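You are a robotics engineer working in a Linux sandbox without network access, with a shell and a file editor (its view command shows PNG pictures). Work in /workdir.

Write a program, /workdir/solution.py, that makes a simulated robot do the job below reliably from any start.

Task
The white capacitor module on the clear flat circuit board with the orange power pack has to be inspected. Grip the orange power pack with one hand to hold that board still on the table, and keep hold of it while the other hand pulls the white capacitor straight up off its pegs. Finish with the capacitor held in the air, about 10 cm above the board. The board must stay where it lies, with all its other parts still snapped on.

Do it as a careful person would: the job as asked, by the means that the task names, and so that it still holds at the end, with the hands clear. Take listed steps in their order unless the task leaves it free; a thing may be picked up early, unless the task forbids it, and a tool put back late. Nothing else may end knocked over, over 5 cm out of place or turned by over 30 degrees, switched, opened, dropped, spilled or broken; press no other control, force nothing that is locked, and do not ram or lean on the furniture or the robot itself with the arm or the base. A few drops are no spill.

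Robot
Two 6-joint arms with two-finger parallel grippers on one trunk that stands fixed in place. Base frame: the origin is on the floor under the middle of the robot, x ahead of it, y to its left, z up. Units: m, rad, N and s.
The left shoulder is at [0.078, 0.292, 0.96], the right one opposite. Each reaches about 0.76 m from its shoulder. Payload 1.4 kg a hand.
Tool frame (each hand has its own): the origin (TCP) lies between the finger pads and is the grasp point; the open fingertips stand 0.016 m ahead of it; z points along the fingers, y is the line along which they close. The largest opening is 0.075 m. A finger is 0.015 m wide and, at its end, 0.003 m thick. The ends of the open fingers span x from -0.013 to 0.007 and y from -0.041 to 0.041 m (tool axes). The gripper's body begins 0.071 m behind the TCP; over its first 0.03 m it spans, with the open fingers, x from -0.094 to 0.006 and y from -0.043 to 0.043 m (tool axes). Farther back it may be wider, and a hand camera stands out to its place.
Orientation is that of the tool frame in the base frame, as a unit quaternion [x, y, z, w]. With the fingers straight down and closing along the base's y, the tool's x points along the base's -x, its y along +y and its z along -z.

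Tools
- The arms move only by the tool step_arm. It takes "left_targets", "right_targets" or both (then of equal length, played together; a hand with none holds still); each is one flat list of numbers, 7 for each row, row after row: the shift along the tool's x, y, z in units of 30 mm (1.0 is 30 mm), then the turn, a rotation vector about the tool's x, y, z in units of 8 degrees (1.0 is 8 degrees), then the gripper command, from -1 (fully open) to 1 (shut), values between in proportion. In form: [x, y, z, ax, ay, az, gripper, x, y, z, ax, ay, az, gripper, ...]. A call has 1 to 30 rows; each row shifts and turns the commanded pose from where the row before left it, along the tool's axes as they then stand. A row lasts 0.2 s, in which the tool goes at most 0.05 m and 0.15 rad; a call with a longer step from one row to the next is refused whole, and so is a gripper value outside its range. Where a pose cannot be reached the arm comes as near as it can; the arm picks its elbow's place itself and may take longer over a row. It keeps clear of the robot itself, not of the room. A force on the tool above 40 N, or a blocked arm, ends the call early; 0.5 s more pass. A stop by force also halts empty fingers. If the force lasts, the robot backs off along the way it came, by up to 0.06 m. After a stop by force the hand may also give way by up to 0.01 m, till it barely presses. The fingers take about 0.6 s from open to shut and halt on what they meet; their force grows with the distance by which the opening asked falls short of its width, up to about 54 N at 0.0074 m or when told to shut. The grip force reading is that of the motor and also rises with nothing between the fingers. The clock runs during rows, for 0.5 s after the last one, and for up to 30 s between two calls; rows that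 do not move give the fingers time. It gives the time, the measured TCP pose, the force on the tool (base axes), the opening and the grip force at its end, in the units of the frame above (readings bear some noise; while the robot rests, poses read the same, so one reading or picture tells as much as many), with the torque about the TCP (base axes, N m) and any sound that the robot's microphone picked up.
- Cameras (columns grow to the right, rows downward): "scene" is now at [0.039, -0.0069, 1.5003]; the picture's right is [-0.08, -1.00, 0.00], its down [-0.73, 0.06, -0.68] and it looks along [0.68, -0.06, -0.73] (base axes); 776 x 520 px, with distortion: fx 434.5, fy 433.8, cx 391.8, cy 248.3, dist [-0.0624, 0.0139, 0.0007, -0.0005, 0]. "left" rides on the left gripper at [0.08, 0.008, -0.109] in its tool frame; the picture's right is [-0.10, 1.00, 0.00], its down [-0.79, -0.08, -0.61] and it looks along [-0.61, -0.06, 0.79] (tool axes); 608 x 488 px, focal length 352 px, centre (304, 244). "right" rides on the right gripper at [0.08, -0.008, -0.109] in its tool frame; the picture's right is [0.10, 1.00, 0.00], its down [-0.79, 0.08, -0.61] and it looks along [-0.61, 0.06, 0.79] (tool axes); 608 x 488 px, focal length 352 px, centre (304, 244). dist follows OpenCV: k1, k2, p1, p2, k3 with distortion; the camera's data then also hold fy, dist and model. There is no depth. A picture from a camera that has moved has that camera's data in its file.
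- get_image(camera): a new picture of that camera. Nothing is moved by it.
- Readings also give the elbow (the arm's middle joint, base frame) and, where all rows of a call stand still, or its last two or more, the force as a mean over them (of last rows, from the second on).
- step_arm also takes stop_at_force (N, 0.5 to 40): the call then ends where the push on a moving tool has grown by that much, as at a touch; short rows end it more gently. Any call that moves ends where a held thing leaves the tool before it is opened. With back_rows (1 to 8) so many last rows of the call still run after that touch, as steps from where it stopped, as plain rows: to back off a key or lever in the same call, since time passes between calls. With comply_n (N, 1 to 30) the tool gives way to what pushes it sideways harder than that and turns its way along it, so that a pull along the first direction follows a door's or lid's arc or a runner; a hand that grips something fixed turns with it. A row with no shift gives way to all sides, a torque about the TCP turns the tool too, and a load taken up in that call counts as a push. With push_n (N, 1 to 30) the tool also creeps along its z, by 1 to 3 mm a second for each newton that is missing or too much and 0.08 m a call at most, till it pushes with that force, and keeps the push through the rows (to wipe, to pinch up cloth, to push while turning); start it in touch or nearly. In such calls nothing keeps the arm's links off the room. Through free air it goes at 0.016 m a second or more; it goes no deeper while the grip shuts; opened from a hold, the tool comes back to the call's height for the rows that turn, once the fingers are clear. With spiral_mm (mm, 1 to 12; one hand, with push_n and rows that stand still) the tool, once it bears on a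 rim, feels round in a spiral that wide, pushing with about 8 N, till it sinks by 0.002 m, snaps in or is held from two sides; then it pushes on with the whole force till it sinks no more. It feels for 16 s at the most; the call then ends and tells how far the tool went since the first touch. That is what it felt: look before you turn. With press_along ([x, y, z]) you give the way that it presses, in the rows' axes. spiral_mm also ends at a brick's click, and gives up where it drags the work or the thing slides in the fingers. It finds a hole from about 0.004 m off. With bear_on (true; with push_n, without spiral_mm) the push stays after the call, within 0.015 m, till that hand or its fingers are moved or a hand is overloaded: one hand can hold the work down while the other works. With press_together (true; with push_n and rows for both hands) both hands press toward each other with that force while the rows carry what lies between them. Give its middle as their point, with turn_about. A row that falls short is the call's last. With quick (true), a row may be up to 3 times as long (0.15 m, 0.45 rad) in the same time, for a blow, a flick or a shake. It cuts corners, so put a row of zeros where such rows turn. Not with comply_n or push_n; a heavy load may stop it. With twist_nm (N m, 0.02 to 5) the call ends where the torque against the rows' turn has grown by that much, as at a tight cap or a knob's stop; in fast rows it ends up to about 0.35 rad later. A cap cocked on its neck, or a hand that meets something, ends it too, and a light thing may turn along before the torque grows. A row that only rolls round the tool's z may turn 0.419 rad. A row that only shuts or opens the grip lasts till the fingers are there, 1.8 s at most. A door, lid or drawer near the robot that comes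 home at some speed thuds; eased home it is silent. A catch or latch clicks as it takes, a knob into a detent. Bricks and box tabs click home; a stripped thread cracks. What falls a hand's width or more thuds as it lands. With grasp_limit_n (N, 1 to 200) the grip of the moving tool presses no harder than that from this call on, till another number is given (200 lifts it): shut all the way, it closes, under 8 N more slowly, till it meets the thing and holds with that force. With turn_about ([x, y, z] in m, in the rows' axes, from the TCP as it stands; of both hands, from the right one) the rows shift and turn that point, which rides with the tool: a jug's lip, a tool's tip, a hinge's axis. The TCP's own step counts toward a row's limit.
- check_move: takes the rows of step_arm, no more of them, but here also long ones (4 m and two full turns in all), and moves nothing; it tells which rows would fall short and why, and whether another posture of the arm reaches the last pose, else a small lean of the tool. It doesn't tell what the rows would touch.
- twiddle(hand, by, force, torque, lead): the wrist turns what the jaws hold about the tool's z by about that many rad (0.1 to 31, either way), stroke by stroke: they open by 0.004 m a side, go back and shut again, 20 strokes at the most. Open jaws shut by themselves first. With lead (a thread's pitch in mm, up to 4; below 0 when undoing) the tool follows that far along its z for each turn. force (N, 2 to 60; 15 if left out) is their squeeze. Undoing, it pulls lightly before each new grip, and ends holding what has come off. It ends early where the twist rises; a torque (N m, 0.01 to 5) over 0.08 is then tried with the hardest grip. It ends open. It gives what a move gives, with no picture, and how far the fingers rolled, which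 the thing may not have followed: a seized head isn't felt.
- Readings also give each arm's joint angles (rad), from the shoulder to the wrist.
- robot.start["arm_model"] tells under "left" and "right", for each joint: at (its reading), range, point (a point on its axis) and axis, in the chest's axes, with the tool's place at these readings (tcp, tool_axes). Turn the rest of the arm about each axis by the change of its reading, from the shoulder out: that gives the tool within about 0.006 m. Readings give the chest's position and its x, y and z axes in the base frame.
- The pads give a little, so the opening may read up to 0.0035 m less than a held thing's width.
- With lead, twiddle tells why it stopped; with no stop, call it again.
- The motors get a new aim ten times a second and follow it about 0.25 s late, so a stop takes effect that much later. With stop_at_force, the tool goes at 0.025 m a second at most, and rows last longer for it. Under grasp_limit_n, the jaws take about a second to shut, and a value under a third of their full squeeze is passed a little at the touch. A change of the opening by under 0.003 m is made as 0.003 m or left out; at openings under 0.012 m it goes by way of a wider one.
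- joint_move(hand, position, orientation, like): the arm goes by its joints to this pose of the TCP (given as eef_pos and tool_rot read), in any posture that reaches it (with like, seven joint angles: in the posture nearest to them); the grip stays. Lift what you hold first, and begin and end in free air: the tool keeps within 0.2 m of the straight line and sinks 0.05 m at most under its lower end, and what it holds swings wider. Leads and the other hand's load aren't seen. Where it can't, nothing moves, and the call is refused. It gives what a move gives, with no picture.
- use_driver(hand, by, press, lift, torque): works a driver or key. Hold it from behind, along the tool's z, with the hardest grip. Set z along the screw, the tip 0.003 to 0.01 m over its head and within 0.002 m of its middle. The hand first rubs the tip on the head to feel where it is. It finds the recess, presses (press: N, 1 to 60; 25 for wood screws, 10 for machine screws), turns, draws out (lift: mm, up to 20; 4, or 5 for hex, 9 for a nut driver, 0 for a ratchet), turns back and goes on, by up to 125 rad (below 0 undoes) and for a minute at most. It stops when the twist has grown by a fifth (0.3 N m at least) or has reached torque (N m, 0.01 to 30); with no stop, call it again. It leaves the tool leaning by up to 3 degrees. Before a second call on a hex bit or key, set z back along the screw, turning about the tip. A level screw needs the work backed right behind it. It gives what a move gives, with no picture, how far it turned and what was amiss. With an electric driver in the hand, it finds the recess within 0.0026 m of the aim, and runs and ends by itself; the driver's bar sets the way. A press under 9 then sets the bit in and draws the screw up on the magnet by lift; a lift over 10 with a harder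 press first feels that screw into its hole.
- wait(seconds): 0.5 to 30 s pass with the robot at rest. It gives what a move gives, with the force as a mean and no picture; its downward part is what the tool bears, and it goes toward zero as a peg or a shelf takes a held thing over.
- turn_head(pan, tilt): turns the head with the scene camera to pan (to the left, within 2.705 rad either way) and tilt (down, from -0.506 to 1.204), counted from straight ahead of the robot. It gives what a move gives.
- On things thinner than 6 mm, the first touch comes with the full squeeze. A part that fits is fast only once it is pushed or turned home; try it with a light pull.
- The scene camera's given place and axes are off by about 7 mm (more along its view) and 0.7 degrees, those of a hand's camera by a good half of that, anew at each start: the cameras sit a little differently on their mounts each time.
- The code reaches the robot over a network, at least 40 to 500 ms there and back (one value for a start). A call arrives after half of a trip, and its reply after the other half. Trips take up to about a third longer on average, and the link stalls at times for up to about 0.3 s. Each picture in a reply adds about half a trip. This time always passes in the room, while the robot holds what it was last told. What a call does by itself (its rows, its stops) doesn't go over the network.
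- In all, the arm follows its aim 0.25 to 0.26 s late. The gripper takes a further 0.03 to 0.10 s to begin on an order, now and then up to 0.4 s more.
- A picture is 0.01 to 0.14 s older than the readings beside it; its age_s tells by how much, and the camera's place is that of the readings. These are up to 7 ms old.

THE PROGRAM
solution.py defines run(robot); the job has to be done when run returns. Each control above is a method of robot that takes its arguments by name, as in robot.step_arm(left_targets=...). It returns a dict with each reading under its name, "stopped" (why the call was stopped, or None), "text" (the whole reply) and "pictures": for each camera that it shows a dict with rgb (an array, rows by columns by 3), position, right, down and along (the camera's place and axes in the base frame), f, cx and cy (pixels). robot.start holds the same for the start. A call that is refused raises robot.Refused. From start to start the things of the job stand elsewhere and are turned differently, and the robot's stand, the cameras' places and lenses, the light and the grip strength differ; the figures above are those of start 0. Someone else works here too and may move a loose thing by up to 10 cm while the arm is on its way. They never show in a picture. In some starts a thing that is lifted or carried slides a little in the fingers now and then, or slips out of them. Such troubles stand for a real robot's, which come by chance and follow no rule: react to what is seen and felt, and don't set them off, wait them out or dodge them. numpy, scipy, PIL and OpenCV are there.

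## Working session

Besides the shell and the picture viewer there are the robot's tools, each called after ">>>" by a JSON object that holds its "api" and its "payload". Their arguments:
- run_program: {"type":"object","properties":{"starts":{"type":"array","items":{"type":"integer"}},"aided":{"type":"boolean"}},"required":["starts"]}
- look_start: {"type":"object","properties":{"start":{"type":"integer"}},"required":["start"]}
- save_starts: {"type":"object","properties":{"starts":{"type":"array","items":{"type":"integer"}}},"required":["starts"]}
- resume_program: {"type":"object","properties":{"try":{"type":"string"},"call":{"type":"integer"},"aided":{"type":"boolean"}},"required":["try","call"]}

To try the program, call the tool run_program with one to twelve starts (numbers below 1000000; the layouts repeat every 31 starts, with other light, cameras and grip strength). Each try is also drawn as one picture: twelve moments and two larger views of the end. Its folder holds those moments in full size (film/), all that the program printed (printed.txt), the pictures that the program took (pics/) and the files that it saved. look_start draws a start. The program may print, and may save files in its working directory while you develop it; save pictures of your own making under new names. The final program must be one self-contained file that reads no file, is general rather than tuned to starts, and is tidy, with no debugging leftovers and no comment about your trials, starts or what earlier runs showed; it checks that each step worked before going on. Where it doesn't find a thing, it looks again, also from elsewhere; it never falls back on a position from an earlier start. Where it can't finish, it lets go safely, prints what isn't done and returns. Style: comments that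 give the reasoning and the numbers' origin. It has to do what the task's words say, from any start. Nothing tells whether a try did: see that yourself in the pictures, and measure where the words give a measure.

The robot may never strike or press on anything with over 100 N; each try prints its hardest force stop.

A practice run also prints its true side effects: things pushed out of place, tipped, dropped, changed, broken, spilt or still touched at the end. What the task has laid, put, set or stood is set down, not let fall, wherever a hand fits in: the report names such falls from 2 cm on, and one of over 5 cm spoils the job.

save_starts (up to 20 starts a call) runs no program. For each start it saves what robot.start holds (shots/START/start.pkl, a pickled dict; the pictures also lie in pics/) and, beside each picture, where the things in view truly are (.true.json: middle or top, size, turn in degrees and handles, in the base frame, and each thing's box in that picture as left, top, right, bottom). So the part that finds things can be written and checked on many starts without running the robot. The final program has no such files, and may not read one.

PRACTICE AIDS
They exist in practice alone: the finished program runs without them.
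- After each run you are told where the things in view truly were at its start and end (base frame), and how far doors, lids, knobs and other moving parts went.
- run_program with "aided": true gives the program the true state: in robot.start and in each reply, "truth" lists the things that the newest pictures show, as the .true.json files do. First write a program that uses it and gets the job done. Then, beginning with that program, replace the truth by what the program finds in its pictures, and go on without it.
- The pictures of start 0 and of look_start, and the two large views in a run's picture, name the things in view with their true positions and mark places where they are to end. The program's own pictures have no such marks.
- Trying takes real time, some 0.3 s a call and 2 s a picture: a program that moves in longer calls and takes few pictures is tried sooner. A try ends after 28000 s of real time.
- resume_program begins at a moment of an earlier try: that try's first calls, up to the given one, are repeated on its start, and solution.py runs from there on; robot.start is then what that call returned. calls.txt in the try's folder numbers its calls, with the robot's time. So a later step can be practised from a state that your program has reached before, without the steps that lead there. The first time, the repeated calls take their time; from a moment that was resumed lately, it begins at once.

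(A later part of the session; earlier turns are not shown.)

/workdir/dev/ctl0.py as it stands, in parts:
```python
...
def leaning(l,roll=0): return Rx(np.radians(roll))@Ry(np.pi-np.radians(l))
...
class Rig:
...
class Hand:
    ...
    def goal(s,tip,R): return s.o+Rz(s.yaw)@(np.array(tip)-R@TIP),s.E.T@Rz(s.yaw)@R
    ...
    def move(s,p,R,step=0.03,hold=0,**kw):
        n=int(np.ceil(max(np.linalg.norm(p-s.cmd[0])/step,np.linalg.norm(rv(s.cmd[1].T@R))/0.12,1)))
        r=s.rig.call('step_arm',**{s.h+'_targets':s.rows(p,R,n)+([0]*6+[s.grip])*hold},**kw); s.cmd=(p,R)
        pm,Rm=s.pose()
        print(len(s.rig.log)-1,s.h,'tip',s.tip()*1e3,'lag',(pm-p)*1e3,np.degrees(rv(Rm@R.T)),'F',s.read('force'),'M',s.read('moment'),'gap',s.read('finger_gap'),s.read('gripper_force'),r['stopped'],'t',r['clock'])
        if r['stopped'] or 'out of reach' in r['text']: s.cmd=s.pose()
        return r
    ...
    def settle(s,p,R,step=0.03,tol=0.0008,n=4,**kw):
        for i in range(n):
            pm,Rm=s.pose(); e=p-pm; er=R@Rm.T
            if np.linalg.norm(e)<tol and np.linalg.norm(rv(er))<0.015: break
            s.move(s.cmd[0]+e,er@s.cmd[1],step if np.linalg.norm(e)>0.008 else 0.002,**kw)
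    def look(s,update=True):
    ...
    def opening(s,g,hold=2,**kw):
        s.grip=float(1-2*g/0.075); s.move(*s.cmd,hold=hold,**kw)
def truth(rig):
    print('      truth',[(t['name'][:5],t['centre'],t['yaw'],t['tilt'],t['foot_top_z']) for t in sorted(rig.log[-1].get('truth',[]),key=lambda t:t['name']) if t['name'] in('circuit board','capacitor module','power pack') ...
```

```bash
cd /workdir; cat $(ls -d runs/* | tail -1)/printed.txt | cut -c1-230
```

```text
1 left tip [-22.25  98.57 121.08] lag [-2.36 -0.15  1.08] [-0.29 -0.15 -0.34] F [5.6, -2.8, 2.2] M [0.01, 0.12, -0.09] gap 0.0749 0.1 None t 2.4
   cal [  78.5     7.22 -107.44]
   2 left look 35 36 tip [-22.55  99.16 120.49] rot [  2.82 -19.46  -3.46] o [544.32  53.3  800.62] yaw 22.61 E [ 3.91 -0.02 -0.  ]
3 right tip [-83.97 -89.29  93.9 ] lag [-1.81 -1.02  3.9 ] [ 0.24 -0.18  0.03] F [-12.5, -6.5, -2.7] M [0.04, -0.04, 0.03] gap 0.0749 0.0 None t 7.1
   cal [  80.74  -11.28 -107.01]
   4 right look 35 38 tip [-85.35 -91.78  93.65] rot [ -0.21 -15.25   3.14] o [546.28  49.74 800.27] yaw 16.97 E [-1.09  0.69  0.  ]
5 right tip [-79.28 -88.65  42.84] lag [0.63 0.03 6.74] [ 0.47 -0.41  0.19] F [-0.5, 0.1, 3.2] M [0.01, 0.1, 0.01] gap 0.0749 0.2 None t 9.5
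6 right tip [-81.28 -88.47  38.74] lag [1.17 0.69 5.48] [ 0.68 -0.39  0.35] F [-1.3, -1.4, 0.0] M [-0.02, 0.0, 0.06] gap 0.0749 0.0 None t 10.8
   7 right look 28 32 tip [-81.19 -88.47  39.09] rot [ -0.03 -15.59   0.28] o [546.31  49.5  799.93] yaw 16.86 E [-1.49  1.04  0.  ]
8 right tip [-81.26 -88.34  38.99] lag [1.07 0.79 5.38] [ 0.7  -0.39  0.24] F [-2.0, -1.6, 0.9] M [0.04, 0.01, 0.09] gap 0.0661 0.1 None t 13.4
9 right tip [-82.18 -88.31  19.88] lag [0.7  1.49 3.26] [ 0.36 -0.39  0.25] F [5.1, 3.9, 0.4] M [0.0, 0.07, 0.1] gap 0.0661 0.0 None t 15.1
10 right tip [-83.58 -89.71  18.99] lag [-0.48  0.5   0.24] [-0.13  0.06  0.13] F [-3.7, -1.9, -1.2] M [0.09, -0.03, 0.04] gap 0.0661 0.0 None t 16.4
   11 right look 21 24 tip [-83.98 -89.24  18.86] rot [ -0.38 -15.39  -0.19] o [546.59  49.26 800.06] yaw 16.97 E [-1.5   1.08  0.  ]
12 right tip [-81.02 -88.62  19.14] lag [0.34 1.14 4.38] [-0.11  0.04 -0.05] F [-1.3, -0.4, 0.7] M [-0.08, 0.04, -0.04] gap 0.0661 0.1 None t 18.8
13 right tip [-81.51 -88.94  14.34] lag [0.76 1.28 3.72] [ 0.07 -0.07 -0.32] F [2.5, 1.5, 1.0] M [-0.05, 0.0, -0.02] gap 0.0661 0.1 None t 20.3
   14 right look 19 19 tip [-81.59 -88.39  14.23] rot [ -0.08 -16.09  -0.07] o [547.2   48.52 800.17] yaw 16.78 E [-1.71  1.09  0.  ]
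   !! 15 ['heard: pop, pop']
15 right tip [-80.45 -89.25  16.73] lag [1.96 0.78 6.22] [ 0.09 -0.55  0.02] F [3.1, 2.4, 2.4] M [-0.08, -0.01, -0.02] gap 0.0508 54.4 None t 23.2
   16 right look 18 24 tip [-81.5  -89.11  14.84] rot [ -0.02 -17.64   0.03] o [548.05  49.04 802.05] yaw 17.03 E [-1.24  0.08  0.  ]
      truth [('capac', [0.507, 0.143, 0.81], 20.0, 0, [0.805, 0.816]), ('circu', [0.54, 0.051, 0.804], 20.0, 0, [0.8, 0.807]), ('power', [0.509, -0.066, 0.818], 20.0, 2, [0.805, 0.831])]
17 left tip [-2.5  97.14 56.67] lag [-0.47 -0.29  6.05] [ 0.19 -0.5  -0.47] F [2.5, -1.8, 2.3] M [0.04, 0.09, -0.03] gap 0.0749 0.1 None t 25.7
18 left tip [-3.98 97.6  48.57] lag [-0.29 -0.63  4.61] [ 0.12 -0.46 -0.57] F [-4.3, 1.1, 0.4] M [0.01, 0.0, -0.03] gap 0.0749 0.1 None t 27.4
   19 left look 19 19 tip [-6.33 97.85 49.28] rot [  0.38 -18.12  -0.04] o [546.41  54.03 799.91] yaw 22.5 E [ 4.37 -0.04 -0.  ]
20 left tip [-6.33 97.84 49.38] lag [-0.29 -0.63  4.71] [ 0.1  -0.46 -0.46] F [-0.6, 0.0, 1.1] M [0.06, -0.01, -0.04] gap 0.036 0.0 None t 30.1
21 left tip [-2.99 96.35 22.68] lag [ 1.23 -1.78  7.39] [ 0.15 -0.61 -0.26] F [-0.7, 0.3, 1.6] M [0.06, 0.06, -0.02] gap 0.036 0.1 None t 31.7
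22 left tip [-4.02 97.86 18.68] lag [ 1.25 -1.93  6.06] [ 0.18 -0.64 -0.06] F [4.9, -1.7, 1.0] M [0.04, 0.08, 0.02] gap 0.036 0.0 None t 33.1
   23 left look 12 13 tip [-4.26 98.62 16.99] rot [ -0.53 -17.     0.18] o [546.9   53.23 801.6 ] yaw 22.63 E [ 3.45  0.72 -0.  ]
24 left tip [-3.98 97.48 10.39] lag [ 1.58 -2.19  6.44] [-0.54 -0.25  0.01] F [-0.1, -0.6, 1.5] M [0.0, 0.06, 0.02] gap 0.036 0.1 None t 35.7
   25 left look 13 13 tip [-2.54 98.23 10.89] rot [ -0.58 -17.54   0.21] o [545.89  51.97 801.1 ] yaw 22.61 E [ 3.43  0.53 -0.  ]
26 left tip [-3.3  99.22  5.79] lag [ 1.79 -0.8   6.72] [-0.53 -0.13 -0.02] F [0.1, 0.9, 1.9] M [-0.04, 0.08, -0.02] gap 0.036 0.0 None t 38.1
27 left tip [-2.94 98.77  4.59] lag [2.4  0.29 5.81] [-0.45 -0.35 -0.04] F [3.0, 0.3, 2.4] M [-0.05, 0.04, -0.09] gap 0.036 0.0 None t 39.2
28 left tip [-2.94 98.77  4.59] lag [3.02 1.38 4.89] [-0.37 -0.56 -0.06] F [4.1, -0.3, 1.3] M [-0.07, 0.06, -0.03] gap 0.036 0.1 None t 40.3
29 left tip [-3.24 98.6   4.59] lag [3.43 2.17 3.97] [-0.18 -0.76 -0.06] F [-2.2, 1.9, 0.4] M [-0.01, -0.06, -0.06] gap 0.036 0.0 None t 41.5
   30 left look 12 13 tip [ -2.87 100.06   5.44] rot [  0.27 -18.26   0.18] o [545.73  50.36 800.25] yaw 22.38 E [ 3.56  0.58 -0.  ]
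31 left tip [-3.47 98.86  5.44] lag [3.33 0.87 3.97] [-0.29 -0.78 -0.08] F [-0.5, 0.6, 1.5] M [0.02, 0.0, -0.01] gap 0.022 5.9 None t 45.9
      truth [('capac', [0.507, 0.143, 0.81], 20.0, 0, [0.805, 0.816]), ('circu', [0.54, 0.051, 0.804], 20.0, 0, [0.8, 0.807]), ('power', [0.509, -0.066, 0.818], 20.0, 3, [0.804, 0.831])]
32 left tip [-3.47 98.86  5.44] lag [3.33 0.87 3.97] [-0.29 -0.78 -0.08] F [-0.5, 0.4, 0.5] M [-0.04, 0.01, -0.02] gap 0.0213 16.4 None t 47.8
      truth [('capac', [0.507, 0.143, 0.81], 20.0, 0, [0.805, 0.816]), ('circu', [0.54, 0.051, 0.804], 20.0, 0, [0.8, 0.807]), ('power', [0.509, -0.066, 0.818], 20.0, 3, [0.804, 0.831])]
33 left tip [-3.51 98.77  5.44] lag [3.33 0.77 3.97] [-0.29 -0.78 -0.08] F [-1.4, 2.4, 1.1] M [-0.04, -0.05, -0.04] gap 0.0213 54.3 None t 49.7
      truth [('capac', [0.507, 0.143, 0.81], 20.0, 0, [0.805, 0.816]), ('circu', [0.54, 0.051, 0.804], 20.0, 0, [0.8, 0.807]), ('power', [0.509, -0.066, 0.818], 20.0, 3, [0.804, 0.831])]
34 left tip [-3.47 98.86  5.64] lag [3.33 0.87 1.17] [-0.29 -0.78 -0.08] F [-2.0, 0.6, -0.8] M [-0.02, -0.07, -0.03] gap 0.0213 53.4 None t 51.4
      R [-80.45 -89.35  16.83] [1.5, 1.3, 2.0] [-0.11, 0.0, -0.03] [0.501, 0.855, 0.0, 1.185, 0.787, 1.614, 0.197]
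      truth [('capac', [0.507, 0.143, 0.81], 20.0, 0, [0.805, 0.816]), ('circu', [0.54, 0.051, 0.804], 20.0, 0, [0.8, 0.807]), ('power', [0.509, -0.066, 0.818], 20.0, 3, [0.804, 0.831])]
35 left tip [-3.4  99.3   5.84] lag [ 3.23  1.27 -1.63] [-0.18 -0.76 -0.06] F [-1.4, 1.7, -1.9] M [-0.01, -0.12, 0.01] gap 0.0213 53.6 None t 53.0
      R [-80.45 -89.35  16.83] [2.2, 1.6, 2.8] [-0.09, -0.02, -0.06] [0.501, 0.855, 0.0, 1.185, 0.787, 1.614, 0.197]
      truth [('capac', [0.507, 0.143, 0.81], 20.0, 0, [0.805, 0.816]), ('circu', [0.54, 0.051, 0.804], 20.0, 0, [0.8, 0.807]), ('power', [0.509, -0.066, 0.818], 20.0, 3, [0.804, 0.831])]
   !! 36 ['heard: pop']
36 left tip [-3.66 99.65  8.24] lag [ 2.93  1.47 -2.23] [-0.11 -0.51 -0.04] F [-0.7, -0.2, -0.8] M [0.06, -0.05, -0.02] gap 0.0213 53.6 None t 54.7
      R [-80.45 -89.35  16.83] [2.9, 0.8, 2.5] [-0.08, 0.0, -0.02] [0.501, 0.855, 0.0, 1.185, 0.787, 1.614, 0.197]
      truth [('capac', [0.506, 0.143, 0.813], 20.0, 0, [0.807, 0.819]), ('circu', [0.54, 0.051, 0.804], 20.0, 0, [0.8, 0.807]), ('power', [0.509, -0.066, 0.818], 20.0, 3, [0.804, 0.831])]
37 left tip [-4.04 99.33  8.74] lag [ 2.73  1.07 -4.73] [-0.25 -0.41 -0.08] F [-2.1, 0.5, -2.1] M [-0.02, -0.05, -0.05] gap 0.0213 53.9 None t 56.5
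      R [-80.45 -89.35  16.83] [1.6, 1.2, 2.7] [-0.11, 0.03, -0.03] [0.501, 0.855, 0.0, 1.185, 0.787, 1.614, 0.197]
      truth [('capac', [0.506, 0.143, 0.813], 20.0, 0, [0.807, 0.819]), ('circu', [0.54, 0.051, 0.804], 20.0, 0, [0.8, 0.807]), ('power', [0.509, -0.066, 0.818], 20.0, 3, [0.804, 0.832])]
38 left tip [ -7.96 102.68   9.15] lag [-1.87  2.57 -7.33] [ 0.13  0.61 -0.01] F [3.1, -0.5, -2.1] M [0.03, -0.03, 0.04] gap 0.0213 54.1 None t 58.2
      R [-80.54 -89.32  16.83] [1.3, 0.3, 2.8] [-0.11, -0.01, 0.0] [0.501, 0.855, 0.0, 1.185, 0.787, 1.614, 0.197]
      truth [('capac', [0.501, 0.144, 0.813], 20.0, 2, [0.807, 0.82]), ('circu', [0.54, 0.051, 0.804], 20.0, 0, [0.8, 0.807]), ('power', [0.509, -0.066, 0.818], 20.0, 3, [0.804, 0.832])]
39 left tip [ -9.97 104.24   9.26] lag [ -4.17   3.17 -10.23] [ 0.39  1.13 -0.07] F [0.1, 0.0, -2.2] M [0.01, -0.09, 0.01] gap 0.0213 53.1 None t 59.9
      R [-80.54 -89.32  16.83] [1.5, 1.2, 3.1] [-0.09, 0.01, -0.04] [0.501, 0.853, 0.0, 1.185, 0.787, 1.614, 0.197]
      truth [('capac', [0.499, 0.145, 0.813], 20.0, 2, [0.806, 0.82]), ('circu', [0.54, 0.051, 0.804], 20.0, 0, [0.8, 0.807]), ('power', [0.509, -0.066, 0.818], 20.0, 3, [0.804, 0.832])]
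40 left tip [-10.31 104.29  10.26] lag [ -4.47   3.07 -12.23] [0.46 1.26 0.06] F [0.5, -0.1, -2.1] M [0.01, -0.05, -0.05] gap 0.0213 54.1 None t 61.5
      R [-80.54 -89.32  16.93] [2.6, 1.0, 3.1] [-0.07, -0.01, -0.04] [0.501, 0.853, 0.0, 1.185, 0.787, 1.614, 0.197]
      truth [('capac', [0.499, 0.145, 0.815], 20.0, 2, [0.808, 0.822]), ('circu', [0.54, 0.051, 0.804], 20.0, 0, [0.8, 0.807]), ('power', [0.509, -0.066, 0.818], 20.0, 3, [0.804, 0.832])]
41 left tip [ -9.11 103.45  14.66] lag [ -3.07   2.77 -10.83] [0.37 1.12 0.04] F [0.5, -0.1, -2.5] M [0.01, -0.05, 0.0] gap 0.0213 54.0 None t 63.2
      R [-80.54 -89.32  16.93] [0.5, 0.6, 2.5] [-0.07, -0.03, -0.03] [0.501, 0.853, 0.0, 1.185, 0.787, 1.614, 0.197]
      truth [('capac', [0.5, 0.145, 0.819], 20.0, 2, [0.812, 0.826]), ('circu', [0.54, 0.051, 0.804], 20.0, 0, [0.8, 0.807]), ('power', [0.509, -0.066, 0.818], 20.0, 3, [0.804, 0.832])]
42 left tip [ -9.57 103.64  17.36] lag [ -3.57   2.77 -11.13] [0.37 1.12 0.04] F [1.5, -0.4, -3.3] M [0.03, -0.04, -0.03] gap 0.0213 53.6 None t 65.0
      R [-80.54 -89.32  16.93] [1.4, 1.8, 2.0] [-0.11, 0.02, -0.02] [0.499, 0.853, 0.0, 1.187, 0.787, 1.614, 0.197]
      truth [('capac', [0.499, 0.145, 0.821], 20.0, 2, [0.814, 0.828]), ('circu', [0.54, 0.051, 0.804], 20.0, 0, [0.8, 0.807]), ('power', [0.509, -0.066, 0.818], 20.0, 3, [0.804, 0.832])]
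43 left tip [-10.02 104.46  20.36] lag [ -4.27   3.37 -11.13] [0.35 1.24 0.04] F [0.0, 0.5, -2.5] M [0.02, -0.06, 0.03] gap 0.0213 54.0 None t 66.7
      R [-80.54 -89.32  16.93] [2.1, 1.7, 3.2] [-0.1, -0.05, -0.03] [0.499, 0.853, 0.0, 1.187, 0.787, 1.614, 0.197]
      truth [('capac', [0.499, 0.145, 0.824], 20.0, 2, [0.817, 0.831]), ('circu', [0.54, 0.051, 0.804], 20.0, 0, [0.8, 0.807]), ('power', [0.509, -0.066, 0.818], 20.0, 3, [0.804, 0.832])]
44 left tip [ -9.79 104.16  23.26] lag [ -3.97   3.17 -11.23] [0.37 1.12 0.04] F [0.0, 0.4, -3.1] M [-0.01, -0.03, -0.01] gap 0.0213 53.9 None t 68.4
      R [-80.54 -89.32  16.93] [0.8, 0.8, 2.7] [-0.09, -0.01, -0.02] [0.499, 0.853, 0.0, 1.187, 0.785, 1.614, 0.197]
      truth [('capac', [0.499, 0.145, 0.828], 20.0, 2, [0.821, 0.835]), ('circu', [0.54, 0.051, 0.804], 20.0, 0, [0.8, 0.807]), ('power', [0.509, -0.066, 0.818], 20.0, 3, [0.804, 0.832])]
45 left tip [ -9.09 103.67  27.35] lag [ -3.17   2.97 -10.13] [ 0.41  1.01 -0.07] F [1.7, -0.4, -2.5] M [0.03, -0.03, 0.0] gap 0.0213 53.7 None t 70.0
      R [-80.54 -89.32  16.93] [1.4, 0.8, 2.0] [-0.14, 0.0, -0.04] [0.499, 0.853, 0.0, 1.187, 0.785, 1.614, 0.197]
      truth [('capac', [0.5, 0.145, 0.831], 20.0, 2, [0.824, 0.838]), ('circu', [0.54, 0.051, 0.804], 20.0, 0, [0.8, 0.807]), ('power', [0.509, -0.066, 0.818], 20.0, 3, [0.804, 0.832])]
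46 left tip [ -5.86 101.88  94.74] lag [ -2.99   2.74 -10.27] [0.47 0.72 0.37] F [-0.9, 0.2, -2.1] M [-0.05, -0.06, 0.03] gap 0.0213 53.9 None t 72.3
   47 left look 25 26 tip [-5.54 99.56 93.6 ] rot [  1.02 -18.18  -0.1 ] o [545.22  52.78 801.39] yaw 22.71 E [ 4.1  0.1 -0. ]
      truth [('capac', [0.503, 0.143, 0.899], 20.0, 1, [0.893, 0.905]), ('circu', [0.54, 0.051, 0.804], 20.0, 0, [0.8, 0.807]), ('power', [0.509, -0.066, 0.818], 20.0, 3, [0.804, 0.832])]
```

```bash
cd /workdir; sed -i 's/\*\*kw); s.cmd=(p,R)$/**kw); s.cmd=(p,R); r["cmd_"+s.h]=(p,R)/' dev/ctl0.py
cat > dev/exp1.py <<'E'
def run(robot):
    rig=Rig(robot); L,R=Hand(rig,'left'),Hand(rig,'right')
    T={t['name']:t for t in robot.start['truth']}
    for h in(L,R): h.o=np.r_[T['circuit board']['centre'][:2],0.8]; h.yaw=np.radians(T['circuit board']['yaw'])
    try:
        RL=leaning(22); RR=leaning(24 if R.o[0]>0.56 else 16)
        L.move(*L.goal([-0.04,0.12,0.12],RL)); L.look()
        R.move(*R.goal([-0.082,-0.089,0.09],RR)); R.look()
        R.settle(*R.goal([-0.082,-0.089,0.04],RR),n=2); R.look()
        R.opening(0.064)
        R.settle(*R.goal([-0.082,-0.089,0.022],RR),step=0.005,n=2); R.look()
        R.settle(*R.goal([-0.082,-0.089,0.0145],RR),step=0.005,n=3)
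        R.opening(0,hold=8,grasp_limit_n=5); truth(rig)
        R.opening(0,hold=3,grasp_limit_n=10); truth(rig)
        for i in range(3):
            R.move(R.cmd[0]-[0,0,0.005],R.cmd[1],step=0.002);truth(rig)
        for f in (15,20,30,40,200):
            R.opening(0,hold=6,grasp_limit_n=f); truth(rig)
        R.look(False)
    finally: pickle.dump(rig.log,open('log.pkl','wb'))
E
cat dev/vis0.py dev/ctl0.py dev/exp1.py > solution.py
```

```text
(no output)
```

>>> {"api": "run_program", "payload": {"starts": [0,1,21], "aided": true}}

```text
start 0: the program ran to its end; ended at 40 s after 23 calls; force stops 0; side effects: power pack is still touched; picture: runs/007_start0/film.png
truly, at the start (base frame, m): power pack middle [0.508, -0.066, 0.816], turned 20.0 degrees; capacitor module middle [0.506, 0.142, 0.81], turned 20.0 degrees; tapped resistor middle [0.509, 0.054, 0.81], turned 20.0 degrees; upper medium link middle [0.552, 0.099, 0.817], turned 20.0 degrees; short link middle [0.556, 0.13, 0.81], turned 20.0 degrees; short link middle [0.523, 0.014, 0.817], turned 20.0 degrees; short link middle [0.548, 0.068, 0.81], turned 20.0 degrees; circuit board middle [0.54, 0.05, 0.804], turned 20.0 degrees; jack plug middle [0.491, -0.05, 0.835], turned 20.0 degrees; lower medium link middle [0.528, 0.001, 0.81], turned 20.0 degrees; lead middle [0.488, -0.085, 0.843]; tapped resistor middle [0.588, 0.082, 0.81], turned 20.0 degrees; short link middle [0.524, -0.03, 0.81], turned 20.0 degrees; short link middle [0.602, 0.043, 0.817], turned 20.0 degrees; tapped resistor middle [0.59, -0.006, 0.81], turned 20.0 degrees; short link middle [0.595, -0.019, 0.817], turned 20.0 degrees
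truly, at the end (base frame, m): power pack middle [0.508, -0.066, 0.816], turned 20.0 degrees; capacitor module middle [0.507, 0.143, 0.81], turned 20.0 degrees; jack plug middle [0.491, -0.049, 0.835], turned 20.0 degrees; lead middle [0.488, -0.084, 0.843]; short link middle [0.525, -0.029, 0.81], turned 20.0 degrees; slide switch module middle [0.557, -0.077, 0.817], turned 20.0 degrees; lower medium link middle [0.528, 0.002, 0.81], turned 20.0 degrees; short link middle [0.523, 0.015, 0.817], turned 20.0 degrees; short link middle [0.595, -0.019, 0.817], turned 20.0 degrees; tapped resistor middle [0.59, -0.006, 0.81], turned 20.0 degrees; fuse module middle [0.61, -0.058, 0.81], turned 20.0 degrees; tapped resistor middle [0.509, 0.054, 0.81], turned 20.0 degrees; circuit board middle [0.54, 0.051, 0.804], turned 20.0 degrees; short link middle [0.631, -0.035, 0.817], turned 20.0 degrees; resistor module middle [0.617, 0.004, 0.81], turned 20.0 degrees; short link middle [0.549, 0.069, 0.81], turned 20.0 degrees
truly, parts that move: main switch slides from 0 (shut) to 6 (open) mm: 0 at the start, 0 to 0 on the way, -0 at the end
 [0.805, 0.828])]
16 right tip [-82.27 -89.54  13.25] lag [ 2.23  0.26 15.12] [ 0.28 -0.47 -0.23] F [6.6, 3.7, 6.3] M [-0.16, 0.09, 0.01] gap 0.0525 9.8 None t 26.6
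      truth [('capac', [0.507, 0.143, 0.81], 20.0, 0, [0.805, 0.816]), ('circu', [0.54, 0.051, 0.804], 20.0, 0, [0.8, 0.807]), ('power', [0.508, -0.066, 0.816], 20.0, 0, [0.805, 0.828])]
17 right tip [-82.24 -89.55  12.75] lag [ 2.23  0.26 19.62] [ 0.3  -0.58 -0.24] F [5.6, 3.0, 8.1] M [-0.17, 0.1, -0.05] gap 0.0525 10.1 None t 28.1
      truth [('capac', [0.507, 0.143, 0.81], 20.0, 0, [0.805, 0.816]), ('circu', [0.54, 0.051, 0.804], 20.0, 0, [0.8, 0.807]), ('power', [0.508, -0.066, 0.816], 20.0, 0, [0.805, 0.828])]
18 right tip [-82.37 -89.22  12.75] lag [ 1.93  0.56 19.62] [ 0.2  -0.82 -0.15] F [3.0, 1.4, 8.5] M [-0.04, 0.1, 0.0] gap 0.0525 15.6 None t 30.5
      truth [('capac', [0.507, 0.143, 0.81], 20.0, 0, [0.805, 0.816]), ('circu', [0.54, 0.051, 0.804], 20.0, 0, [0.8, 0.807]), ('power', [0.508, -0.066, 0.816], 20.0, 0, [0.805, 0.828])]
19 right tip [-82.34 -89.44  12.65] lag [ 2.03  0.36 19.52] [ 0.2  -0.82 -0.15] F [-1.6, -1.4, 6.0] M [-0.04, 0.09, -0.03] gap 0.0522 20.8 None t 32.8
      truth [('capac', [0.507, 0.143, 0.81], 20.0, 0, [0.805, 0.816]), ('circu', [0.54, 0.051, 0.804], 20.0, 0, [0.8, 0.807]), ('power', [0.508, -0.066, 0.816], 20.0, 0, [0.805, 0.828])]
20 right tip [-82.27 -89.57  12.65] lag [ 2.13  0.26 19.52] [ 0.2  -0.82 -0.15] F [-2.2, -0.4, 6.2] M [-0.08, 0.11, 0.02] gap 0.0522 30.7 None t 35.1
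      truth [('capac', [0.507, 0.143, 0.81], 20.0, 0, [0.805, 0.816]), ('circu', [0.54, 0.051, 0.804], 20.0, 0, [0.8, 0.807]), ('power', [0.508, -0.066, 0.816], 20.0, 0, [0.805, 0.828])]
21 right tip [-82.18 -89.6   12.65] lag [ 2.23  0.26 19.52] [ 0.2  -0.82 -0.15] F [-1.3, -1.7, 5.9] M [-0.07, 0.07, 0.0] gap 0.0522 31.0 None t 37.4
      truth [('capac', [0.507, 0.143, 0.81], 20.0, 0, [0.805, 0.816]), ('circu', [0.54, 0.051, 0.804], 20.0, 0, [0.8, 0.807]), ('power', [0.508, -0.066, 0.816], 20.0, 0, [0.805, 0.828])]
22 right tip [-82.21 -89.38  12.65] lag [ 2.13  0.46 19.52] [ 0.2  -0.82 -0.15] F [0.8, 0.2, 5.5] M [-0.13, 0.14, -0.01] gap 0.0518 52.0 None t 39.6
      truth [('capac', [0.507, 0.143, 0.81], 20.0, 0, [0.805, 0.816]), ('circu', [0.54, 0.051, 0.804], 20.0, 0, [0.8, 0.807]), ('power', [0.508, -0.066, 0.816], 20.0, 0, [0.805, 0.828])]
   23 right look 15 18 tip [-81.98 -89.97  13.67] rot [ -0.21 -16.88   0.26] o [546.71  50.67 799.32] yaw 16.8 E [-1.45  0.79  0.  ]

start 1: the program ran to its end; ended at 35 s after 25 calls; force stops 0; side effects: power pack is still touched; picture: runs/007_start1/film.png
truly, at the start (base frame, m): power pack middle [0.508, -0.016, 0.816], turned 20.0 degrees; capacitor module middle [0.506, 0.192, 0.81], turned 20.0 degrees; tapped resistor middle [0.509, 0.104, 0.81], turned 20.0 degrees; jack plug middle [0.491, 0.0, 0.835], turned 20.0 degrees; short link middle [0.523, 0.064, 0.817], turned 20.0 degrees; upper medium link middle [0.552, 0.149, 0.817], turned 20.0 degrees; lead middle [0.488, -0.035, 0.843]; short link middle [0.548, 0.118, 0.81], turned 20.0 degrees; short link middle [0.556, 0.18, 0.81], turned 20.0 degrees; circuit board middle [0.54, 0.1, 0.804], turned 20.0 degrees; lower medium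 link middle [0.528, 0.051, 0.81], turned 20.0 degrees; short link middle [0.524, 0.02, 0.81], turned 20.0 degrees; tapped resistor middle [0.588, 0.132, 0.81], turned 20.0 degrees; short link middle [0.602, 0.093, 0.817], turned 20.0 degrees; main switch middle [0.554, -0.029, 0.824], slid to 0.0 (shut 0.0, open 0.006); tapped resistor middle [0.59, 0.044, 0.81], turned 20.0 degrees
truly, at the end (base frame, m): power pack middle [0.509, -0.015, 0.818], turned 19.0 degrees; capacitor module middle [0.507, 0.193, 0.81], turned 20.0 degrees; jack plug middle [0.491, 0.0, 0.838], turned 19.0 degrees; lead middle [0.487, -0.036, 0.844]; short link middle [0.524, 0.021, 0.81], turned 20.0 degrees; slide switch module middle [0.557, -0.027, 0.818], turned 20.0 degrees; lower medium link middle [0.528, 0.052, 0.81], turned 20.0 degrees; short link middle [0.523, 0.065, 0.817], turned 20.0 degrees; short link middle [0.595, 0.032, 0.817], turned 20.0 degrees; tapped resistor middle [0.59, 0.045, 0.81], turned 20.0 degrees; fuse module middle [0.609, -0.008, 0.81], turned 20.0 degrees; tapped resistor middle [0.509, 0.105, 0.81], turned 20.0 degrees; circuit board middle [0.54, 0.101, 0.804], turned 20.0 degrees; short link middle [0.631, 0.015, 0.817], turned 20.0 degrees; resistor module middle [0.617, 0.054, 0.81], turned 20.0 degrees; short link middle [0.549, 0.119, 0.81], turned 20.0 degrees
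truly, parts that move: main switch slides from 0 (shut) to 6 (open) mm: 0 at the start, 0 to 0 on the way, 0 at the end
 [-82.91 -89.15  14.71] lag [-1.37 -1.02  5.49] [-0.42  0.27 -0.13] F [2.6, 1.9, 3.1] M [-0.09, 0.01, 0.04] gap 0.0522 7.1 None t 23.4
      truth [('capac', [0.507, 0.193, 0.81], 20.0, 0, [0.805, 0.816]), ('circu', [0.54, 0.101, 0.804], 20.0, 0, [0.8, 0.807]), ('power', [0.508, -0.015, 0.816], 20.0, 0, [0.805, 0.828])]
19 right tip [-82.69 -89.64  14.41] lag [-1.07 -1.42 10.19] [-0.4   0.04 -0.03] F [4.0, 3.6, 4.4] M [-0.19, 0.07, -0.03] gap 0.0522 7.0 None t 24.6
      truth [('capac', [0.507, 0.193, 0.81], 20.0, 0, [0.805, 0.816]), ('circu', [0.54, 0.101, 0.804], 20.0, 0, [0.8, 0.807]), ('power', [0.508, -0.015, 0.816], 20.0, 0, [0.805, 0.828])]
20 right tip [-82.74 -89.4   14.4 ] lag [-1.27 -1.22 10.19] [-0.36 -0.2  -0.03] F [3.9, 3.4, 4.0] M [-0.19, 0.08, -0.03] gap 0.0522 15.2 None t 26.6
      truth [('capac', [0.507, 0.193, 0.81], 20.0, 0, [0.805, 0.816]), ('circu', [0.54, 0.101, 0.804], 20.0, 0, [0.8, 0.807]), ('power', [0.508, -0.015, 0.816], 20.0, 0, [0.805, 0.828])]
21 right tip [-82.62 -89.65  14.4 ] lag [-1.07 -1.42 10.19] [-0.36 -0.2  -0.03] F [4.0, 3.9, 4.0] M [-0.21, 0.14, -0.02] gap 0.0518 16.5 None t 28.6
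      truth [('capac', [0.507, 0.193, 0.81], 20.0, 0, [0.805, 0.816]), ('circu', [0.54, 0.101, 0.804], 20.0, 0, [0.8, 0.807]), ('power', [0.508, -0.015, 0.816], 20.0, 0, [0.805, 0.828])]
22 right tip [-82.8  -89.34  14.5 ] lag [-1.37 -1.22 10.29] [-0.23 -0.3  -0.01] F [4.0, 2.0, 4.3] M [-0.14, 0.13, 0.0] gap 0.0518 27.4 None t 30.6
      truth [('capac', [0.507, 0.193, 0.81], 20.0, 0, [0.805, 0.816]), ('circu', [0.54, 0.101, 0.804], 20.0, 0, [0.8, 0.807]), ('power', [0.508, -0.015, 0.816], 20.0, 0, [0.805, 0.828])]
   !! 23 ['heard: pop, pop']
23 right tip [-82.65 -89.43  15.  ] lag [-1.17 -1.22 10.79] [-0.36 -0.2  -0.03] F [-4.2, -3.2, 1.9] M [-0.08, -0.01, -0.05] gap 0.0511 31.2 None t 32.6
      truth [('capac', [0.507, 0.193, 0.81], 20.0, 0, [0.805, 0.816]), ('circu', [0.54, 0.101, 0.804], 20.0, 0, [0.8, 0.807]), ('power', [0.508, -0.015, 0.816], 20.0, 1, [0.804, 0.828])]
24 right tip [-81.98 -89.83  17.9 ] lag [-0.47 -1.42 13.69] [-0.21 -0.41 -0.02] F [0.5, 1.8, 5.2] M [-0.2, -0.01, -0.05] gap 0.0496 48.3 None t 34.6
      truth [('capac', [0.507, 0.193, 0.81], 20.0, 0, [0.805, 0.816]), ('circu', [0.54, 0.101, 0.804], 20.0, 0, [0.8, 0.807]), ('power', [0.509, -0.015, 0.818], 19.0, 4, [0.804, 0.833])]
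   25 right look 15 25 tip [-83.29 -88.04  16.86] rot [  0.04 -18.05   0.18] o [544.54 108.43 804.42] yaw 19.3 E [-2.61  1.96  0.  ]

start 21: the program ran to its end; ended at 37 s after 25 calls; force stops 0; side effects: power pack is still touched; picture: runs/007_start21/film.png
truly, at the start (base frame, m): power pack middle [0.558, -0.066, 0.816], turned 20.0 degrees; capacitor module middle [0.556, 0.142, 0.81], turned 20.0 degrees; tapped resistor middle [0.559, 0.054, 0.81], turned 20.0 degrees; jack plug middle [0.541, -0.05, 0.835], turned 20.0 degrees; short link middle [0.573, 0.014, 0.817], turned 20.0 degrees; upper medium link middle [0.602, 0.099, 0.817], turned 20.0 degrees; lead middle [0.538, -0.085, 0.843]; circuit board middle [0.59, 0.05, 0.804], turned 20.0 degrees; short link middle [0.598, 0.068, 0.81], turned 20.0 degrees; short link middle [0.606, 0.13, 0.81], turned 20.0 degrees; lower medium link middle [0.578, 0.001, 0.81], turned 20.0 degrees; short link middle [0.574, -0.03, 0.81], turned 20.0 degrees; tapped resistor middle [0.638, 0.082, 0.81], turned 20.0 degrees; short link middle [0.652, 0.043, 0.817], turned 20.0 degrees; main switch middle [0.604, -0.079, 0.824], slid to 0.0 (shut 0.0, open 0.006); tapped resistor middle [0.64, -0.006, 0.81], turned 20.0 degrees
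truly, at the end (base frame, m): power pack middle [0.559, -0.065, 0.816], turned 20.0 degrees; capacitor module middle [0.557, 0.143, 0.81], turned 20.0 degrees; jack plug middle [0.542, -0.049, 0.836], turned 20.0 degrees; lead middle [0.539, -0.084, 0.843]; short link middle [0.575, -0.029, 0.81], turned 20.0 degrees; slide switch module middle [0.608, -0.077, 0.817], turned 20.0 degrees; lower medium link middle [0.579, 0.002, 0.81], turned 20.0 degrees; short link middle [0.574, 0.015, 0.817], turned 20.0 degrees; short link middle [0.646, -0.018, 0.817], turned 20.0 degrees; tapped resistor middle [0.641, -0.005, 0.81], turned 20.0 degrees; fuse module middle [0.66, -0.058, 0.81], turned 20.0 degrees; tapped resistor middle [0.559, 0.055, 0.81], turned 20.0 degrees; circuit board middle [0.591, 0.051, 0.804], turned 20.0 degrees; short link middle [0.681, -0.035, 0.817], turned 20.0 degrees; resistor module middle [0.667, 0.004, 0.81], turned 20.0 degrees; short link middle [0.599, 0.069, 0.81], turned 20.0 degrees
truly, parts that move: main switch slides from 0 (shut) to 6 (open) mm: 0 at the start, 0 to 0 on the way, 0 at the end
tip [-79.76 -89.63  12.85] lag [ 2.77  0.59 14.98] [ 0.04 -0.8   0.  ] F [4.7, 2.5, 6.5] M [-0.23, 0.05, -0.06] gap 0.0563 6.5 None t 25.0
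      truth [('capac', [0.557, 0.142, 0.81], 20.0, 0, [0.805, 0.816]), ('circu', [0.59, 0.05, 0.804], 20.0, 0, [0.8, 0.807]), ('power', [0.558, -0.066, 0.816], 20.0, 0, [0.805, 0.828])]
19 right tip [-79.77 -89.36  12.36] lag [ 2.57  0.79 19.48] [ 0.21 -1.13  0.03] F [-2.8, -0.6, 6.7] M [-0.14, -0.06, -0.04] gap 0.0563 6.7 None t 26.2
      truth [('capac', [0.557, 0.142, 0.81], 20.0, 0, [0.805, 0.816]), ('circu', [0.59, 0.05, 0.804], 20.0, 0, [0.8, 0.807]), ('power', [0.558, -0.066, 0.816], 20.0, 0, [0.805, 0.828])]
20 right tip [-79.59 -89.56  12.57] lag [ 2.77  0.69 19.68] [ 0.12 -1.26  0.01] F [2.6, 3.3, 5.1] M [-0.14, 0.09, 0.0] gap 0.056 14.5 None t 28.3
      truth [('capac', [0.557, 0.142, 0.81], 20.0, 0, [0.805, 0.816]), ('circu', [0.59, 0.05, 0.804], 20.0, 0, [0.8, 0.807]), ('power', [0.558, -0.066, 0.816], 20.0, 0, [0.805, 0.828])]
21 right tip [-79.53 -89.69  12.57] lag [ 2.87  0.59 19.68] [ 0.12 -1.26  0.01] F [2.1, 1.4, 6.8] M [-0.14, 0.05, 0.0] gap 0.056 16.1 None t 30.3
      truth [('capac', [0.557, 0.142, 0.81], 20.0, 0, [0.805, 0.816]), ('circu', [0.59, 0.05, 0.804], 20.0, 0, [0.8, 0.807]), ('power', [0.559, -0.066, 0.816], 20.0, 0, [0.805, 0.828])]
22 right tip [-79.42 -89.69  12.57] lag [ 2.97  0.59 19.68] [ 0.25 -1.24 -0.08] F [2.9, 0.8, 5.1] M [-0.17, 0.05, -0.03] gap 0.0556 26.1 None t 32.4
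      truth [('capac', [0.557, 0.142, 0.81], 20.0, 0, [0.805, 0.816]), ('circu', [0.59, 0.05, 0.804], 20.0, 0, [0.8, 0.807]), ('power', [0.559, -0.066, 0.816], 20.0, 0, [0.805, 0.828])]
23 right tip [-79.39 -89.69  12.47] lag [ 2.97  0.59 19.58] [ 0.27 -1.35 -0.08] F [-2.9, -0.5, 5.1] M [-0.12, 0.03, -0.01] gap 0.0556 32.0 None t 34.4
      truth [('capac', [0.557, 0.142, 0.81], 20.0, 0, [0.805, 0.816]), ('circu', [0.59, 0.05, 0.804], 20.0, 0, [0.8, 0.807]), ('power', [0.559, -0.066, 0.816], 20.0, 0, [0.805, 0.828])]
   !! 24 ['heard: pop, pop']
24 right tip [-78.55 -89.95  14.08] lag [ 3.77  0.69 21.18] [ 0.07 -1.64 -0.01] F [-0.4, -0.4, 6.2] M [-0.25, 0.01, -0.03] gap 0.0514 54.5 None t 36.5
      truth [('capac', [0.557, 0.143, 0.81], 20.0, 0, [0.805, 0.816]), ('circu', [0.591, 0.051, 0.804], 20.0, 0, [0.8, 0.807]), ('power', [0.559, -0.065, 0.816], 20.0, 1, [0.804, 0.828])]
   25 right look 19 24 tip [-77.94 -89.41  13.49] rot [ -0.32 -25.76   0.46] o [592.82  50.35 798.4 ] yaw 19.36 E [ 0.17 -0.47 -0.  ]
```

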